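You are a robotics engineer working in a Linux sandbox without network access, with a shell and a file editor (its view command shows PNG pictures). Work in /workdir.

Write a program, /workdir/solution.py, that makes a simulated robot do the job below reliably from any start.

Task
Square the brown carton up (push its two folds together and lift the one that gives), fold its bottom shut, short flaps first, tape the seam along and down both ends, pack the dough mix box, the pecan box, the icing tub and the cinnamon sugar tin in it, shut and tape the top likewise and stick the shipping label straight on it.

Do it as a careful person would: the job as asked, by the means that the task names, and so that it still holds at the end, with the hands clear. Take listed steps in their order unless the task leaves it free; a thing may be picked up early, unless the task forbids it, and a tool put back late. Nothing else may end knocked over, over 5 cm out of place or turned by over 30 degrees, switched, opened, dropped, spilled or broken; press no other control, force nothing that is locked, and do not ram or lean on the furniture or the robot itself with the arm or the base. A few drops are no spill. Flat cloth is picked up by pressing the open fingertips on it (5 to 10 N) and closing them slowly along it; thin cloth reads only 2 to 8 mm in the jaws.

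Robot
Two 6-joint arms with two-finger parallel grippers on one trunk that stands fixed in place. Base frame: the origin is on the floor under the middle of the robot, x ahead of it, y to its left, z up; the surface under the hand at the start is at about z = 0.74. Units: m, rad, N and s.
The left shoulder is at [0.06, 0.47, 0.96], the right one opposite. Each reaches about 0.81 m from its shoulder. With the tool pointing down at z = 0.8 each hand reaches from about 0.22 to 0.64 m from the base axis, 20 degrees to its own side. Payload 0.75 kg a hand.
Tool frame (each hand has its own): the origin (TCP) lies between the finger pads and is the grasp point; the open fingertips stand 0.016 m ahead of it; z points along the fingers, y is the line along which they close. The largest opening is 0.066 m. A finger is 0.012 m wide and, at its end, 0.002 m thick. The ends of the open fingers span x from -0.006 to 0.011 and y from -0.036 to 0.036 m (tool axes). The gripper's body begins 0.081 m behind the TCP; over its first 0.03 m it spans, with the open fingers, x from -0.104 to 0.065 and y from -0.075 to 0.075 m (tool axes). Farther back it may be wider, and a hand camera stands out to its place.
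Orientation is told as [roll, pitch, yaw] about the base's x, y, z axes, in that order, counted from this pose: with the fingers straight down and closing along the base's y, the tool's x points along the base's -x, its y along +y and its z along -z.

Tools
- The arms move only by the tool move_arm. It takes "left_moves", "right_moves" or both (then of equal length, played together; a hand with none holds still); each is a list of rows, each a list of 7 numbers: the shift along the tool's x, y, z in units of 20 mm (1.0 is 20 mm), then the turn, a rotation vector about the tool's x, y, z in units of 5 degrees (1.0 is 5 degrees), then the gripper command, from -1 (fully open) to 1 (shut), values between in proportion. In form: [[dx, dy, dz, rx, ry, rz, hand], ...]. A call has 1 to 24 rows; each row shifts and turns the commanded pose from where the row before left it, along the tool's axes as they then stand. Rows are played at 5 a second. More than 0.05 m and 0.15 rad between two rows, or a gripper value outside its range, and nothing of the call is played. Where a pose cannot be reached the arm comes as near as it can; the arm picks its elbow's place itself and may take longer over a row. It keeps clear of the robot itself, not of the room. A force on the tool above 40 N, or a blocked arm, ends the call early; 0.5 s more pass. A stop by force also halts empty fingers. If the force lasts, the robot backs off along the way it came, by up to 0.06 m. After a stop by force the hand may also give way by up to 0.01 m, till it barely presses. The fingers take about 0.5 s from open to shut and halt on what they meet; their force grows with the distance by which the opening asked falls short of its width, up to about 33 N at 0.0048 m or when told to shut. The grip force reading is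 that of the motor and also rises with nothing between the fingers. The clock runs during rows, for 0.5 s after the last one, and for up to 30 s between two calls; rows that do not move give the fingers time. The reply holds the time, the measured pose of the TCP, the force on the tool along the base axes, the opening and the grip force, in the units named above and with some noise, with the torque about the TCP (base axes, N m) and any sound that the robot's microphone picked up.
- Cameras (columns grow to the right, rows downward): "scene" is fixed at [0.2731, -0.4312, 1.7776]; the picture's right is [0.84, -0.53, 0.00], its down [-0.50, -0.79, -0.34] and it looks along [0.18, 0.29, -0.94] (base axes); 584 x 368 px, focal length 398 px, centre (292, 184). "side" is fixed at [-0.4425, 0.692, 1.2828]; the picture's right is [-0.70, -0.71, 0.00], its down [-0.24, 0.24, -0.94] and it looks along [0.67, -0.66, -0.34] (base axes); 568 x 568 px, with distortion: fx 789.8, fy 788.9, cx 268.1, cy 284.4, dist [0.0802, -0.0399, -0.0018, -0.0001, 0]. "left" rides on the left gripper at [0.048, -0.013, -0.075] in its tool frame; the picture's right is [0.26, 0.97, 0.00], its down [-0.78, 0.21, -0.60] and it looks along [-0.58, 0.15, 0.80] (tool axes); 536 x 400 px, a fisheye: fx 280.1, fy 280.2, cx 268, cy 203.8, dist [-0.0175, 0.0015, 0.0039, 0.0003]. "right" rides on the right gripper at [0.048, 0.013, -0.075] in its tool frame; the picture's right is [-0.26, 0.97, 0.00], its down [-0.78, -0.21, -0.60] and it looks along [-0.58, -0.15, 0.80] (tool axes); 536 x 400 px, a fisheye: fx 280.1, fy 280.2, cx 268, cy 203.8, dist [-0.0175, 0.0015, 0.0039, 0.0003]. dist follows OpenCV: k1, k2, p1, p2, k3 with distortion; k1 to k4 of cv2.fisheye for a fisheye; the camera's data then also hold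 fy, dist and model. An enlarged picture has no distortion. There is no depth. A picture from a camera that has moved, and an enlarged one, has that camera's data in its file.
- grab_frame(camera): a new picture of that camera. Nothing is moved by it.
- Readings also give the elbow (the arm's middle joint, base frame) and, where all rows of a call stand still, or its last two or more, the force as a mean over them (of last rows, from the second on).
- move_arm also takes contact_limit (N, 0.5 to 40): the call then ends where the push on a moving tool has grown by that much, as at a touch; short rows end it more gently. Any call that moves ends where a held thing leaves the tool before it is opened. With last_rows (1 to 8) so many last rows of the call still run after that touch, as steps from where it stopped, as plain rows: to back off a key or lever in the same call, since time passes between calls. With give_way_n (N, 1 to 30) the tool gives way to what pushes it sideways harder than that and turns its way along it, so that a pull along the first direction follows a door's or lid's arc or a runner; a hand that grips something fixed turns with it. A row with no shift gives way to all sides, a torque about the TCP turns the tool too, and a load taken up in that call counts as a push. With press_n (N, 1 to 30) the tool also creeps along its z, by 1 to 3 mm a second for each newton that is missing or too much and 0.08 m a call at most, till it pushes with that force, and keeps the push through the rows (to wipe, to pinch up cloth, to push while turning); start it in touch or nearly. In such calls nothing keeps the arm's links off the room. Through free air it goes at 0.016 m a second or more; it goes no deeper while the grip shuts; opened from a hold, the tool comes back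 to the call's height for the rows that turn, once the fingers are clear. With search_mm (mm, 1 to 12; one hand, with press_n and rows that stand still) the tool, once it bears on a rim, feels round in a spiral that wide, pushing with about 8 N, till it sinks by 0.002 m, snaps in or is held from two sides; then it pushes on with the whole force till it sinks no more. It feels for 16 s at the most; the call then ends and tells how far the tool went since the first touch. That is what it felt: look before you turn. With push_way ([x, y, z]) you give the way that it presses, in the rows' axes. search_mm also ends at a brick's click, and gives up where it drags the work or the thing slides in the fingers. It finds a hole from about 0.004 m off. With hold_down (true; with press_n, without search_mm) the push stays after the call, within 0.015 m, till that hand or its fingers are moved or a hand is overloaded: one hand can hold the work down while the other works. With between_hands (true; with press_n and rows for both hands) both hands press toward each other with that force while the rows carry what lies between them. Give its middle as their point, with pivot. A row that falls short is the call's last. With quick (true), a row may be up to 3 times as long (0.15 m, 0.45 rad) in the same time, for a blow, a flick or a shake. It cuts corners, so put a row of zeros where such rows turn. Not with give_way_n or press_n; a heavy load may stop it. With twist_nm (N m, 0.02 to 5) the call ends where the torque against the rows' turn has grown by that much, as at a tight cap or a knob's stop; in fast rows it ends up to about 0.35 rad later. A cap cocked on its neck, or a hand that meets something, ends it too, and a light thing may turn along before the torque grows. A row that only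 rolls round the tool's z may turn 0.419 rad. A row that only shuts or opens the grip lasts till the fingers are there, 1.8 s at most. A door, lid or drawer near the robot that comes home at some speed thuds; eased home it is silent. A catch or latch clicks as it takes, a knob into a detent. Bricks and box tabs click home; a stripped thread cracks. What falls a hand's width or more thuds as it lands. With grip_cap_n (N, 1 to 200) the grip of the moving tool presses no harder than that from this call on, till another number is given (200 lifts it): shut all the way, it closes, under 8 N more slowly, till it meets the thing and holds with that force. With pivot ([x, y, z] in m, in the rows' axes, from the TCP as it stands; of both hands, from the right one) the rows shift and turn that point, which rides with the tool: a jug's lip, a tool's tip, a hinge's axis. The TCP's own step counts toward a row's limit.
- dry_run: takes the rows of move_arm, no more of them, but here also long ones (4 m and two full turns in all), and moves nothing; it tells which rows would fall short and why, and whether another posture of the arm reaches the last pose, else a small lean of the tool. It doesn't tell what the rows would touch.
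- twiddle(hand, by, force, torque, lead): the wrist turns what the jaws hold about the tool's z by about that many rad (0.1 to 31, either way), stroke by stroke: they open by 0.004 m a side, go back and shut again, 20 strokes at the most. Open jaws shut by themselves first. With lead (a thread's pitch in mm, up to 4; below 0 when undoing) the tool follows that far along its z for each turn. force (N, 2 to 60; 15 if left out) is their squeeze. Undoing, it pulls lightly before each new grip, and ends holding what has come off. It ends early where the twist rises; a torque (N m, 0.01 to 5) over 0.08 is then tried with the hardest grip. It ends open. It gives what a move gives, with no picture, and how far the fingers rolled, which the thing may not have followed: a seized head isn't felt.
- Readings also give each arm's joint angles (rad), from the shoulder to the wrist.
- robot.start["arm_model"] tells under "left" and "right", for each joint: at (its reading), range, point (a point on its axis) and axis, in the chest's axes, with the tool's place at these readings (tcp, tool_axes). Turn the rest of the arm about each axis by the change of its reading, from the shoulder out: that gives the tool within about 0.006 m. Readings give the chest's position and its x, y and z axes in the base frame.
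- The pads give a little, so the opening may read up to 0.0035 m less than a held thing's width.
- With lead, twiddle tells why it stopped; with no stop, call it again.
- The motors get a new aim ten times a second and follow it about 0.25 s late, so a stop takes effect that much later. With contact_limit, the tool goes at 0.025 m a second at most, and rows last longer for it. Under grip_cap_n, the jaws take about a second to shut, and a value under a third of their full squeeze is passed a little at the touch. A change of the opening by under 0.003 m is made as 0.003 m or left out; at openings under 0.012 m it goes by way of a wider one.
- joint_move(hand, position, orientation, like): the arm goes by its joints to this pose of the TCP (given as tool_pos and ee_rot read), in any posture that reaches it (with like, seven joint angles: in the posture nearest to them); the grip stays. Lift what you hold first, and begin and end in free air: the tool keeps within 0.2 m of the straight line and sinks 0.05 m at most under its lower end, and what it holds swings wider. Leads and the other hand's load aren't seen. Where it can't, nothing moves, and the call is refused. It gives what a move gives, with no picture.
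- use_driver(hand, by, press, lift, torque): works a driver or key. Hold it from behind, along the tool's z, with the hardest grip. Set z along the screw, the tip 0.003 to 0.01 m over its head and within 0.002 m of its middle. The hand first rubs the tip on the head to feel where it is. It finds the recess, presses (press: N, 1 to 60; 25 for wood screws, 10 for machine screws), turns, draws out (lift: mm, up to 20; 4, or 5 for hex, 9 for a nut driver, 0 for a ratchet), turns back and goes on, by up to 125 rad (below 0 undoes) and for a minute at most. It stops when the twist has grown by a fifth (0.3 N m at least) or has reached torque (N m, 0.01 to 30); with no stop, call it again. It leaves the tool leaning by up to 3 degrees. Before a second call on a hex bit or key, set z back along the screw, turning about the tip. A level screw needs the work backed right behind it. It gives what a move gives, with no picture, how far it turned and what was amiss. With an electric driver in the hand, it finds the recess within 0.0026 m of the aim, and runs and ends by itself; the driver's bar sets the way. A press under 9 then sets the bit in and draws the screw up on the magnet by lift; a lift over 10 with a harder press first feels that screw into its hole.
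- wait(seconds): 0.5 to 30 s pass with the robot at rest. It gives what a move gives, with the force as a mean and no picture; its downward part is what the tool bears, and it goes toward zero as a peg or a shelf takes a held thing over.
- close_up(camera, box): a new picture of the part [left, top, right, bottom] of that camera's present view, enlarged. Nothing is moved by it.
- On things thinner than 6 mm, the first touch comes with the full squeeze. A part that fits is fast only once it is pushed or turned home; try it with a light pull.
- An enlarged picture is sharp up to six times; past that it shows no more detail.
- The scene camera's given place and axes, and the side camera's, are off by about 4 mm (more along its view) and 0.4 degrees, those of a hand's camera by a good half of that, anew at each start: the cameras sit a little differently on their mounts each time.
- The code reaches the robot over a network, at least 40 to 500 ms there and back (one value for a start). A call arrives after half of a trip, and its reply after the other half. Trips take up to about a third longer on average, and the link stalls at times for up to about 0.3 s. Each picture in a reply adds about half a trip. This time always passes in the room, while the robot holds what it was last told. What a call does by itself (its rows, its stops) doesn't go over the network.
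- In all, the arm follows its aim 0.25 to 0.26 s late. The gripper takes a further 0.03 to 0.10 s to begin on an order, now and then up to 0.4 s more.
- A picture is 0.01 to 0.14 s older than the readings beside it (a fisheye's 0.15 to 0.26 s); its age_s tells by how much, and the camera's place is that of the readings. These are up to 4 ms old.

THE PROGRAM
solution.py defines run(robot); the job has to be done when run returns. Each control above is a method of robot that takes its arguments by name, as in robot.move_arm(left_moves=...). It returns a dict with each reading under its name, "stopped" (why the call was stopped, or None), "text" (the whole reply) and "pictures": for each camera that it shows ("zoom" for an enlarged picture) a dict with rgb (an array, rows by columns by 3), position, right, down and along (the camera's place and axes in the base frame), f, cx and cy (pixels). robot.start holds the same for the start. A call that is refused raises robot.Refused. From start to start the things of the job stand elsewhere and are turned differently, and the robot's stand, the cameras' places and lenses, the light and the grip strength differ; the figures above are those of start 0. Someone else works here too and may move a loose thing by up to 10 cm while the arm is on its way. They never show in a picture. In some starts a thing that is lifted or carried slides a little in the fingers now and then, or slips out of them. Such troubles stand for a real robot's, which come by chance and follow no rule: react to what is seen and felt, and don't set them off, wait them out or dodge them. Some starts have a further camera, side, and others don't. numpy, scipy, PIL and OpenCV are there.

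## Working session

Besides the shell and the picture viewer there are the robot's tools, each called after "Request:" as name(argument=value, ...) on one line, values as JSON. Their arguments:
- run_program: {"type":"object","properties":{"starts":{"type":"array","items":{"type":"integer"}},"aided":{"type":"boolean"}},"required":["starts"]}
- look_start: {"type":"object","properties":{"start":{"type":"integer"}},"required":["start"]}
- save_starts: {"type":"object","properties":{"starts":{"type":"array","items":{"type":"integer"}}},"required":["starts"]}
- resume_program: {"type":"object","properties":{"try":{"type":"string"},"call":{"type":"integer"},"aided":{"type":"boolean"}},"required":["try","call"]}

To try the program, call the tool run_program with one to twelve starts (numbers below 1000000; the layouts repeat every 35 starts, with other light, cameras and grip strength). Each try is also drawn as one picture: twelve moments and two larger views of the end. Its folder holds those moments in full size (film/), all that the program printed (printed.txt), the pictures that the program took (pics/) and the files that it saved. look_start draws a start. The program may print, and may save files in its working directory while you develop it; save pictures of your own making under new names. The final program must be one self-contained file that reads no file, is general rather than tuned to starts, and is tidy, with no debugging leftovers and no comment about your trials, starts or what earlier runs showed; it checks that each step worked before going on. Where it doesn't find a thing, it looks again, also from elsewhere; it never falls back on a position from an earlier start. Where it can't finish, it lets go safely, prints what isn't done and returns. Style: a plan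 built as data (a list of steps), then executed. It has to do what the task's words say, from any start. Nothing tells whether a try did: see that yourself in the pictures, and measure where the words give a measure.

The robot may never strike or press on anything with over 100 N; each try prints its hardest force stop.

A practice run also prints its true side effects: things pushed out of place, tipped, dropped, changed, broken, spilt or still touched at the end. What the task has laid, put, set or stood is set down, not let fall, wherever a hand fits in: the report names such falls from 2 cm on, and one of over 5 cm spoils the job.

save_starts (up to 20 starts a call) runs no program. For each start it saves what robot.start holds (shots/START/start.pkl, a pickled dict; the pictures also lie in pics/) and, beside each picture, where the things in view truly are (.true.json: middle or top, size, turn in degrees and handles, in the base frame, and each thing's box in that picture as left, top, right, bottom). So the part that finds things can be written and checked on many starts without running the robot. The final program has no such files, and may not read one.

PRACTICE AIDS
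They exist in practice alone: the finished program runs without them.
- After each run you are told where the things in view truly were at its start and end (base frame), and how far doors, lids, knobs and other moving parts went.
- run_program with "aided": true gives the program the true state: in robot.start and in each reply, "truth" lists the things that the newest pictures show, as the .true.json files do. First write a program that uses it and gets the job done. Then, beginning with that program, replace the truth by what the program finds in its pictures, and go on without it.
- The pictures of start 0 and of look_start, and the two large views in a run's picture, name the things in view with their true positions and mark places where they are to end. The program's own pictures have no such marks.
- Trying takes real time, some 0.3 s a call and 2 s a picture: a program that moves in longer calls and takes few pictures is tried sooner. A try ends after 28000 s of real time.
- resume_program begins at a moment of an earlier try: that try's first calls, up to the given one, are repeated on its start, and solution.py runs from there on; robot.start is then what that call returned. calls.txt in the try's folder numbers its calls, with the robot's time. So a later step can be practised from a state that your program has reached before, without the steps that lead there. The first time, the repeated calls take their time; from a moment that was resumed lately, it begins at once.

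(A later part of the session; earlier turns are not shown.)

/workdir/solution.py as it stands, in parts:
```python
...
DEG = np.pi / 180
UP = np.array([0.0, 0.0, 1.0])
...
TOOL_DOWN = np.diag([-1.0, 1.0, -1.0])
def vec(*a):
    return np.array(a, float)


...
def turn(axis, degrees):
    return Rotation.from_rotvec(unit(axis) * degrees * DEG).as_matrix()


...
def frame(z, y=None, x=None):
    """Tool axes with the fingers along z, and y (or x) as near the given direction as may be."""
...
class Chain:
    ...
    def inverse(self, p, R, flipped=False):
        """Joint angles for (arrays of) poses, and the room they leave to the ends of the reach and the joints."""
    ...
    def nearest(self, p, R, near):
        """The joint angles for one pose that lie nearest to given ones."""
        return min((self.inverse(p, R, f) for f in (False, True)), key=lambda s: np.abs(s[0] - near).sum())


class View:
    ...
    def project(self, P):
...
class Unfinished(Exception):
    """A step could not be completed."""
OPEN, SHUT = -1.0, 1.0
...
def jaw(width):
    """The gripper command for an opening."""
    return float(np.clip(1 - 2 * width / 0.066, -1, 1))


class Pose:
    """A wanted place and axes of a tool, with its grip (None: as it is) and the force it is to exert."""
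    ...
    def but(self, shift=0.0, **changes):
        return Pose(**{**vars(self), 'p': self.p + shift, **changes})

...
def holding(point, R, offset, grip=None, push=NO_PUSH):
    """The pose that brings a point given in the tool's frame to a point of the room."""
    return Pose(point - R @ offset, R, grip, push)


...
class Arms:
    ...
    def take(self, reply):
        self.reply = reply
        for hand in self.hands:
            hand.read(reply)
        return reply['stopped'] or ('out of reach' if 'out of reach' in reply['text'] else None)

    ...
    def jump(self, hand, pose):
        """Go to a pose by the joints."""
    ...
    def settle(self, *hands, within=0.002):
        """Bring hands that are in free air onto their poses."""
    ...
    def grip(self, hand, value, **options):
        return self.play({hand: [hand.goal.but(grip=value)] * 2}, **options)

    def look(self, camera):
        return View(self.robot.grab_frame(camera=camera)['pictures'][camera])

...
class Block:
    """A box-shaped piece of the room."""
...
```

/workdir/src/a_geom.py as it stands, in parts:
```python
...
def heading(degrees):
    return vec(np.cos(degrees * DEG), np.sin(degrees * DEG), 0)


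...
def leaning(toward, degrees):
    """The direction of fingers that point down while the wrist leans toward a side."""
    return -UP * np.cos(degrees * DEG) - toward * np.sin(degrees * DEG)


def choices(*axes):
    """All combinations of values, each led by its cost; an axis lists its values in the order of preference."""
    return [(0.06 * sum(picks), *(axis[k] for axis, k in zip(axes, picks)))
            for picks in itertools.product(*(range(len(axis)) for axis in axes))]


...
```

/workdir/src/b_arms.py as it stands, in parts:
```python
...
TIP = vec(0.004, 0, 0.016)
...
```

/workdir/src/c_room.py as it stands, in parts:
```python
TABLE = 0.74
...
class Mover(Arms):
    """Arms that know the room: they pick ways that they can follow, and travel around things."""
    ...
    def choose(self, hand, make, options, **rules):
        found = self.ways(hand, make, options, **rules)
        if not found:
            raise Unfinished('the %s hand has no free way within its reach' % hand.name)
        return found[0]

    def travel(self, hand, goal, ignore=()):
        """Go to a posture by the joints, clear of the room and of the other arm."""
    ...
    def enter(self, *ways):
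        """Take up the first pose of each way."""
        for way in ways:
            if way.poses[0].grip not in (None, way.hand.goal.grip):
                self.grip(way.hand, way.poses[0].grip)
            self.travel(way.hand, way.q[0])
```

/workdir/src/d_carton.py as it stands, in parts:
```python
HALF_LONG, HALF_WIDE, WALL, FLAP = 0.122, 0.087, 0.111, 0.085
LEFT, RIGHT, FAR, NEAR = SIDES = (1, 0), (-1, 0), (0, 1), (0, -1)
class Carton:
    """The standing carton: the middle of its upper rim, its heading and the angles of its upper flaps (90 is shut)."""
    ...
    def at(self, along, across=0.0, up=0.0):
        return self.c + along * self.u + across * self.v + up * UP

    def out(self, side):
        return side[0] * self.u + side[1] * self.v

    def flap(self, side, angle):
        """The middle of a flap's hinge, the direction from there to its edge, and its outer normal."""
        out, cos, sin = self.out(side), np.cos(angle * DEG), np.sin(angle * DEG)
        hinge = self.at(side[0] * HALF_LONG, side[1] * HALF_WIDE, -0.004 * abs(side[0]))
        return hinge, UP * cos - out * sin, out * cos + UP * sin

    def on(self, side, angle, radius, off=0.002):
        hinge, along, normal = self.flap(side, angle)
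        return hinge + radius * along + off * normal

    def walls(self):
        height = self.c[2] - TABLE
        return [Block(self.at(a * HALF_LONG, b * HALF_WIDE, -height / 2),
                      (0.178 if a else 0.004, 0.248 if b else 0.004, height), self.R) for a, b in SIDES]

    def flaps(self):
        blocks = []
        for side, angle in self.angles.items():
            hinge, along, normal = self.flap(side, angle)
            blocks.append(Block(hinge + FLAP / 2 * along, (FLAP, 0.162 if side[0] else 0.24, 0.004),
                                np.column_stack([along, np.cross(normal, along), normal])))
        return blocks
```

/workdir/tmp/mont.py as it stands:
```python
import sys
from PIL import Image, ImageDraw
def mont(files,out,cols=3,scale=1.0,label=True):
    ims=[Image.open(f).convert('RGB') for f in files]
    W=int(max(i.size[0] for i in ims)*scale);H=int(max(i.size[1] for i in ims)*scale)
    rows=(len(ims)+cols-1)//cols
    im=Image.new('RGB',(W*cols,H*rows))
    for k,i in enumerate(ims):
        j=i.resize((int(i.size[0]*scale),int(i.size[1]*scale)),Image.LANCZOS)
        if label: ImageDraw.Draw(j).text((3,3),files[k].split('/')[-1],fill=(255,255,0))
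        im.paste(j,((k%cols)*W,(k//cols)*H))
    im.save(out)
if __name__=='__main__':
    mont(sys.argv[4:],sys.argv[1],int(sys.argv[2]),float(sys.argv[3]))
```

```bash
cd /workdir; rm src/exp*.py; cat > src/f_steps.py <<'E'


FACING = 46
GUN_GRIP, GUN_ROLLER, GUN_SLANT = vec(-0.040, -0.017, 0), vec(0.142, -0.051, 0), 44
GUN_BALLS = np.array([(11, 8, 0, 29), (62, 8, 0, 29), (36, 34, 0, 29), (36, -18, 0, 29), (100, -28, 0, 26),
                      (136, -43, 0, 24), (-90, -17, 0, 17), (-138, -17, 0, 17)]) / 1000


def gun_grasp(slant):
    """The tool's axes in the tape gun's, for fingers that slant toward the roller."""
    return frame(vec(np.sin(slant * DEG), 0, -np.cos(slant * DEG)), x=vec(1, 0, 0))


class Job:
    """The steps of the job."""

    def __init__(self, robot):
        self.arms = Mover(robot)
        self.left, self.right = self.arms.hands
        self.eyes = Eyes(self.arms)
        self.room = self.arms.room

    def move(self, *arguments, **options):
        stopped = self.arms.move(*arguments, **options)
        if stopped:
            raise Unfinished('a move was stopped: ' + stopped)

    def go(self, hand, way, **options):
        self.move(**{hand.name: way}, **options)

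    def park(self, *hands):
        for hand in hands:
            self.arms.travel(hand, vec(25 * hand.side, -35, 125, 0, 80, 0) * DEG)

    def model(self, box):
        self.box = box
        self.room['walls'], self.room['flaps'] = box.walls(), box.flaps()
        return box

    def stand_up(self):
        """Take the lying tube by its uppermost bottom flap and stand it on its top flaps."""
        arms, hand = self.arms, self.right
        self.park(self.left, self.right)
        front, facing = self.eyes.lying()
        u, v = heading(facing + 90), heading(facing)
        self.room['walls'] = [Block(front + 0.087 * UP, (0.281, 0.25, 0.178), np.column_stack([v, u, UP]))]
        place = vec(max(0.39, front[0] - 0.05), -0.17, 0)

        def path(skew, side, aside, first):
            def pose(point, pitch, swung, grip):
                R = turn(UP, swung) @ turn(u, pitch) @ frame(turn(UP, skew) @ v, y=-side * UP)
                return holding(point, R, grip)

            edge = front + aside * u - 0.098 * v + 0.175 * UP
            end = place + 0.087 * heading(FACING)
            poses = [pose(edge - 0.06 * v + 0.09 * UP, first, 0, OPEN), pose(edge - 0.055 * v + 0.02 * UP, first, 0, OPEN),
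                     pose(edge, first, 0, OPEN), pose(edge + 0.004 * v + 0.02 * UP, first, 0, SHUT)]
            for part, height, pitch, swung in ((0.2, 0.26, 42, 0), (0.4, 0.30, 60, 0), (0.6, 0.315, 80, 0.15),
                                               (0.8, 0.30, 96, 0.5), (1, 0.28, 97, 1), (1, 0.243, 92, 1)):
                point = vec(*(edge + (end - edge) * part)[:2], TABLE + height)
                poses.append(pose(point, pitch, swung * (FACING - facing), SHUT))
            return poses + [poses[-1].but(-0.055 * poses[-1].R[:, 2], grip=jaw(0.03))]

        way = arms.choose(hand, path, choices((15, 25, 5, 35, -10), (1, -1), (-0.01, -0.04), (25, 35)), ignore=('walls',))
        note('T1', way)
        arms.enter(way)
        self.go(hand, way.poses[1:3], step=0.015)
        self.go(hand, way.poses[3], step=0.005)
        arms.grip(hand, SHUT)
        see('pinch')
        for p in way.poses[4:-1]:
            self.go(hand, p, step=0.012, spin=4)
            see('tip')
        arms.grip(hand, jaw(0.03))
        self.go(hand, way.poses[-1])
        self.model(Carton(place + (TABLE + WALL + FLAP) * UP, FACING))

    def fold_short(self):
        """Fold both short flaps in, and bend a long one over them so that it keeps them down."""
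        arms, left, right = self.arms, self.left, self.right
        self.park(left, right)
        box = self.model(self.eyes.standing())
        u, v = box.u, box.v
        angles = np.linspace(0, 97, 9)

        def two_tips(lean):
            R = frame(leaning(u, lean), x=u)
            ready = holding(box.on(LEFT, 0, 0.066, 0.03), R, OPEN)
            poses = [holding(box.on(LEFT, a, 0.066), R, OPEN) for a in angles]
            return [ready.but(0.03 * UP + 0.01 * u), ready] + poses + [poses[-1].but(0.09 * u + 0.05 * UP)]

        def one_pad(lean, tilt):
            R = frame(turn(u, -tilt) @ leaning(-u, lean), x=-v)
            pad = TIP + vec(0, 0.033 * np.sign(-u @ R[:, 1]), 0)
            ready = holding(box.on(RIGHT, 0, 0.07, 0.02), R, OPEN, offset=pad)
            poses = [holding(box.on(RIGHT, a, 0.07), R, OPEN, offset=pad) for a in angles]
            wedge = holding(box.at(0, -0.005, -0.024), R, OPEN)
            return [ready.but(0.045 * UP), ready] + poses + [wedge.but(0.012 * UP), wedge, wedge.but(-0.13 * R[:, 2])]

        rules = dict(ignore=('flaps',), touch=('walls',))
        pusher = arms.choose(left, two_tips, choices((58, 52, 65, 72)), **rules)
        wedger = arms.choose(right, one_pad, choices((8,), (12, 18, 6)), **rules)
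        note('S1', pusher, wedger)
        arms.enter(wedger, pusher)
        self.move(pusher.poses[1], wedger.poses[1])
        see('beside')
        self.move(pusher.poses[2:11], wedger.poses[2:11], step=0.01)
        see('shorts')
        self.go(right, wedger.poses[11:13], step=0.005)
        self.go(left, pusher.poses[11], step=0.015)
        see('wedged')
        box.angles.update({LEFT: 100, RIGHT: 100})
        self.model(box)

        def pinch(lean, side):
            def pose(angle, back, grip):
                hinge, along, _ = box.flap(FAR, angle)
                z = -along * np.cos(lean * DEG) - u * np.sin(lean * DEG)
                return holding(hinge + 0.038 * along + 0.072 * u - back * z, frame(z, x=-side * u), grip)

            return ([pose(0, 0.09, jaw(0.05)), pose(0, 0, jaw(0.05))] + [pose(a, 0, SHUT) for a in (16, 32, 48, 66, 52, 38)]
                    + [pose(38, 0.09, jaw(0.03))])

        bender = arms.choose(left, pinch, choices((52, 58, 46, 64, 70), (1, -1)), gap=0.01, **rules)
        note('S3', bender)
        arms.enter(bender)
        self.go(left, bender.poses[1], step=0.015)
        arms.grip(left, SHUT)
        see('pinch')
        self.go(left, bender.poses[2:6], spin=4)
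        see('bent')
        self.go(left, bender.poses[6:8], spin=4)
        arms.grip(left, jaw(0.03))
        self.go(left, bender.poses[8], step=0.015)
        arms.grip(right, SHUT)
        self.go(right, wedger.poses[13].but(grip=SHUT), step=0.012)
        see('out')
        box.angles.update({LEFT: 85, RIGHT: 85, FAR: 30})
        self.model(box)

    def fold_long(self):
        """Push both long flaps shut together, and hold them till their creases give."""
        arms, left, right = self.arms, self.left, self.right
        self.park(left, right)
        box = self.model(self.eyes.standing())

        def finger(side, aside):
            def path(lean, away):
                toward = heading(box.facing + away)
                R = frame(leaning(toward, lean), x=toward)
                first = box.angles[side]
                ready = holding(box.on(side, first, 0.062, 0.025) + aside * box.u, R, SHUT)
                angles = [max(a, first) for a in np.linspace(min(box.angles[FAR], box.angles[NEAR]), 100, 9)] + [70, 40]
                return ([ready.but(0.04 * UP + 0.01 * box.out(side)), ready]
                        + [holding(box.on(side, a, 0.062, 0.003) + aside * box.u, R, SHUT) for a in angles]
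                        + [holding(box.on(side, 40, 0.062, 0.05) + aside * box.u, R, SHUT)])
            return path

        rules = dict(touch=('flaps', 'walls'), width=0.0)
        far = arms.choose(left, finger(FAR, 0.015), choices((50, 42, 58), (70, 55, 85)), **rules)
        near = arms.choose(right, finger(NEAR, -0.015), choices((35, 28, 45), (200, 220, 180)), **rules)
        note('S5', far, near)
        arms.enter(far, near)
        self.move(far.poses[1], near.poses[1])
        see('beside')
        self.move(far.poses[2:7], near.poses[2:7], step=0.01)
        see('half')
        self.move(far.poses[7:11], near.poses[7:11], step=0.01)
        see('shut')
        arms.take(arms.robot.wait(seconds=15))
        self.move(far.poses[11:], near.poses[11:], step=0.015)
        box.angles.update({FAR: 50, NEAR: 50})
        self.model(box)
        see('off')

    def fetch_gun(self):
        arms, hand = self.arms, self.right
        centre, facing = self.gun_home = self.eyes.gun()
        G = turn(UP, facing)

        def path(skew, slant):
            R = turn(UP, skew) @ G @ gun_grasp(slant)
            grasp = Pose(centre + G @ GUN_GRIP, R, jaw(0.05))
            return [grasp.but(0.07 * UP), grasp, grasp.but(0.04 * UP, grip=SHUT)]

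        way = arms.choose(hand, path, choices((0, -8, 8, -15, 15, -22, 22), (38, 32)), touch=('table',), gap=0.01)
        note('gun', way)
        arms.enter(way)
        self.go(hand, way.poses[1], step=0.01)
        arms.settle(hand)
        arms.grip(hand, SHUT)
        arms.grip(hand, SHUT)
        see('gun shut')
        self.go(hand, way.poses[2], step=0.01)
        see('gun lifted')
        self.gun_way = way
        hand.load = np.column_stack([(GUN_BALLS[:, :3] - GUN_GRIP) @ gun_grasp(GUN_SLANT), GUN_BALLS[:, 3]])
        high = way.poses[2].but(0.24 * UP)
        arms.travel(hand, hand.chain.nearest(high.p, high.R, hand.q)[0])
        see('gun high')
E
cat > src/dev.py <<'E'


np.set_printoptions(precision=4, suppress=True, linewidth=200)
LOG=open('log.txt','a'); J=None; CAM='side'
def log(*a): print(*a,file=LOG,flush=True)
def truth(r,name):
    for t in r.get('truth',[]):
        if t['name']==name: return t
def brief(T):
    o=[]
    for t in T:
        n=t['name']
        if n=='brown carton': o.append(f"BOX{np.round(np.array(t['centre'])*1000).astype(int)} y{t['yaw']:.0f} t{t['tilt']}")
        elif 'now' in t and (abs(t['now'])>2.5 and 'back wall' not in n and 'right wall' not in n): o.append(''.join(w[0] if w!='back' else 'K' for w in n.split()[2:])+'=%.0f'%t['now'])
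        elif "gun" in n and (t['tilt'] or len(J.right.load)): o.append(f"GUN{np.round(np.array(t['centre'])*1000).astype(int)} y{t['yaw']:.0f} t{t['tilt']}")
    return ' '.join(sorted(o))
def note(tag,*ways):
    log(tag,' | '.join('%s %s m%.2f q%s'%(w.hand.name[0],w.option,w.merit,np.round(w.q[0]/DEG).astype(int)) for w in ways))
def see(tag,cam=None,P=None,half=0.24):
    A=J.arms; cam=cam or CAM; T=[]
    if cam:
        if cam not in A.robot.start['pictures']: cam='scene'
        V=VIEWS.get(cam) or VIEWS.setdefault(cam,A.look(cam)); P=vec(0.4,-0.17,0.92) if P is None else P
        h=half*V.f[0]/np.linalg.norm(P-V.p); c=V.project(P); H,W=V.rgb.shape[:2]; h=min(h,H/2-1); c=np.clip(c,h,vec(W,H)-h)
        T=A.robot.close_up(camera=cam,box=[float(x) for x in (*(c-h),*(c+h))]).get('truth',[])
    else: T=A.reply.get('truth',[])
    s=f"{tag} #{CALLS[0]} "
    for h in A.hands:
        if np.linalg.norm(h.p[:2]-vec(0.4,-0.2))<0.42: s+=f"|{h.name[0]} e{np.round((h.p-h.goal.p)*1000).astype(int)} F{np.round(h.force).astype(int)} w{h.width*1000:.0f} "
    log(s,A.heard,brief(T)); A.heard=''
VIEWS={}; CALLS=[0]
class Counted:
    def __init__(s,r): s.r=r; s.start=r.start; s.Refused=r.Refused
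    def __getattr__(s,n):
        def f(**k): CALLS[0]+=1; return getattr(s.r,n)(**k)
        return f
class Eyes:
    def __init__(s,A): s.A=A; s.T={}
    def grab(s,cams=('scene',)):
        s.T={t['name']:t for c in cams for t in s.A.robot.grab_frame(camera=c)['truth']}; return s.T
    def lying(s):
        t=s.grab()['brown carton']; return vec(*t['centre'][:2],TABLE),t['yaw']+90
    def standing(s):
        T=s.grab(('scene','side') if 'side' in s.A.robot.start['pictures'] else ('scene',)); t=T['brown carton']; f=(t['yaw']+90-FACING+90)%180-90+FACING; v=heading(f)
        k=[x for n,x in T.items() if n.startswith('brown carton') and 'wall' in n][0]
        c=np.array(t['centre']); sg=np.sign((np.array(k['centre'])-c)@v); c=c+sg*0.086*v; c[2]=t['foot_top_z'][1]
        B=Carton(c,f); which='bottom' if c[2]>0.9 else 'top'
        for n,x in T.items():
            if which+' flap' in n:
                d=np.array(x['centre'])-c; side=(int(np.sign(d@B.u)),0) if 'left' in n or 'right' in n else (0,int(np.sign(d@v))); B.angles[side]=x['now']
        log(' box',B.c,round(f),list(B.angles.values())); return B
    def gun(s):
        A=s.A; A.travel(A.right,A.right.chain.inverse(vec(0.38,-0.52,0.97),TOOL_DOWN)[0]); g=s.grab(('right',))['red tape gun']
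        return np.array(g['centre']),g['yaw']
def begin(robot,call0=0,grips=(OPEN,OPEN)):
    global J
    CALLS[0]=call0; J=Job(Counted(robot)); A=J.arms
    for h,g in zip(A.hands,grips):
        if g is not None: h.goal.grip=g; A.jump(h,h.q)
    return J
E
cat > tmp/b.sh <<'E'
#!/bin/bash
# b.sh  (reads run() from stdin)
cd /workdir; cat > src/z_try.py; cat src/[a-c]_*.py src/d_carton.py src/f_*.py src/dev.py src/z_try.py > solution.py; python3 -m py_compile solution.py
E
cat > tmp/sh2.sh <<'E'
#!/bin/bash
cd /workdir; d=${5:-$(ls -dt runs/* | head -1)}; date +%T; sed 's/  */ /g; s/\[ /[/g' $d/log.txt | cut -c1-220 | tail -${N:-70}
[ "$2" -gt 0 ] && python3 tmp/mont.py tmp/a.png $3 $4 $(ls $d/pics/*$1.png | tail -$2); true
E
tmp/b.sh <<'E'
def run(robot):
    J=begin(robot,52,(SHUT,OPEN))
    J.stand_up(); J.fold_short(); J.fold_long(); J.fetch_gun()
E
```

```text
(no output)
```

Request:
resume_program(try="026_start24", call=52, aided=true)

```text
start 24: the program crashed; ended at 79 s after 7 calls; force stops 1, the hardest at 40 N; side effects: none; picture: runs/047_start24/film.png
truly, at the start (base frame, m): brown carton middle [0.382, -0.01, 0.742], turned -92.0 degrees; dough mix box middle [0.395, 0.377, 0.779], turned -72.0 degrees; brown carton inside top [0.332, -0.008, 0.828], turned -92.0 degrees; pecan box middle [0.33, 0.262, 0.771], turned -72.0 degrees; icing tub middle [0.302, 0.378, 0.774], turned -75.0 degrees; cinnamon sugar tin middle [0.424, 0.265, 0.78], turned -75.0 degrees; shipping label middle [0.524, 0.175, 0.815], turned -99.0 degrees; brown carton left wall middle [0.383, 0.026, 0.749], turned to 2.0 degrees (shut 90.0, open 0.0); brown carton left bottom flap middle [0.288, 0.029, 0.749], turned to 0.0 degrees (shut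 90.0, open 0.0); brown carton front bottom flap middle [0.283, -0.006, 0.742], turned to 0.0 degrees (shut 90.0, open 0.0); packing board middle [0.361, 0.323, 0.742], turned -75.0 degrees; brown carton back wall middle [0.375, -0.179, 0.752], turned to 178.0 degrees (shut 90.0, open 0.0); brown carton back bottom flap middle [0.277, -0.176, 0.752], turned to 0.0 degrees (shut 90.0, open 0.0); brown carton left top flap middle [0.478, 0.022, 0.749], turned to 0.0 degrees (shut 90.0, open 0.0); brown carton front top flap middle [0.481, -0.013, 0.742], turned to 0.0 degrees (shut 90.0, open 0.0); brown carton back top flap middle [0.474, -0.183, 0.752], turned to 0.0 degrees (shut 90.0, open 0.0)
truly, at the end (base frame, m): brown carton middle [0.38, -0.181, 0.742], turned -93.0 degrees; dough mix box middle [0.395, 0.377, 0.779], turned -72.0 degrees; brown carton inside top [0.33, -0.178, 0.828], turned -93.0 degrees; pecan box middle [0.33, 0.262, 0.771], turned -72.0 degrees; icing tub middle [0.302, 0.378, 0.774], turned -75.0 degrees; cinnamon sugar tin middle [0.424, 0.265, 0.78], turned -75.0 degrees; shipping label middle [0.524, 0.175, 0.815], turned -99.0 degrees; packing board middle [0.361, 0.323, 0.742], turned -75.0 degrees; brown carton right bottom flap middle [0.279, -0.303, 0.828], turned to -0.0 degrees (shut 90.0, open 0.0); brown carton right wall middle [0.374, -0.308, 0.828], turned to 86.5 degrees (shut 90.0, open 0.0); red tape gun middle [0.468, -0.492, 0.769], turned -6.0 degrees; brown carton right top flap middle [0.469, -0.312, 0.828], turned to -0.0 degrees (shut 90.0, open 0.0); brown carton back bottom flap middle [0.281, -0.186, 0.915], turned to 0.0 degrees (shut 90.0, open 0.0); brown carton back wall middle [0.379, -0.191, 0.915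], turned to 93.5 degrees (shut 90.0, open 0.0)
truly, parts that move: brown carton left wall turns from 90 (shut) to 0 (open) degrees: 2 at the start, 2 to 135 on the way, 86.5 at the end; brown carton left bottom flap turns from 90 (shut) to 0 (open) degrees: 0 at the start, 0 to 0 on the way, 0 at the end; brown carton front bottom flap turns from 90 (shut) to 0 (open) degrees: 0 at the start, 0 to 0.1 on the way, 0.1 at the end; brown carton back wall turns from 90 (shut) to 0 (open) degrees: 178 at the start, 45 to 178 on the way, 93.5 at the end; brown carton back bottom flap turns from 90 (shut) to 0 (open) degrees: 0 at the start, 0 to 0 on the way, 0 at the end; brown carton left top flap turns from 90 (shut) to 0 (open) degrees: 0 at the start, 0 to 0 on the way, -0 at the end; brown carton front top flap turns from 90 (shut) to 0 (open) degrees: 0 at the start, 0 to 0.3 on the way, 0.3 at the end; brown carton back top flap turns from 90 (shut) to 0 (open) degrees: 0 at the start, 0 to 0 on the way, 0 at the end
Traceback (most recent call last):
  File "solution.py", line 777, in run
    J.stand_up(); J.fold_short(); J.fold_long(); J.fetch_gun()
    ~~~~~~~~~~^^
  File "solution.py", line 578, in stand_up
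    way = arms.choose(hand, path, choices((15, 25, 5, 35, -10), (1, -1), (-0.01, -0.04), (25, 35)), ignore=('walls',))
  File "solution.py", line 438, in choose
    raise Unfinished('the %s hand has no free way within its reach' % hand.name)
<run_path>.Unfinished: the right hand has no free way within its reach
```

```bash
cd /workdir && tmp/sh2.sh zoom 21 7 0.4
```

```text
15:20:25ls: cannot access 'runs/047_start24/pics/*zoom.png': No such file or directory
Traceback (most recent call last):
  File "/workdir/tmp/mont.py", line 14, in <module>
    mont(sys.argv[4:],sys.argv[1],int(sys.argv[2]),float(sys.argv[3]))
    ~~~~^^^^^^^^^^^^^^^^^^^^^^^^^^^^^^^^^^^^^^^^^^^^^^^^^^^^^^^^^^^^^^
  File "/workdir/tmp/mont.py", line 5, in mont
    W=int(max(i.size[0] for i in ims)*scale);H=int(max(i.size[1] for i in ims)*scale)
          ~~~^^^^^^^^^^^^^^^^^^^^^^^^
ValueError: max() iterable argument is empty
```

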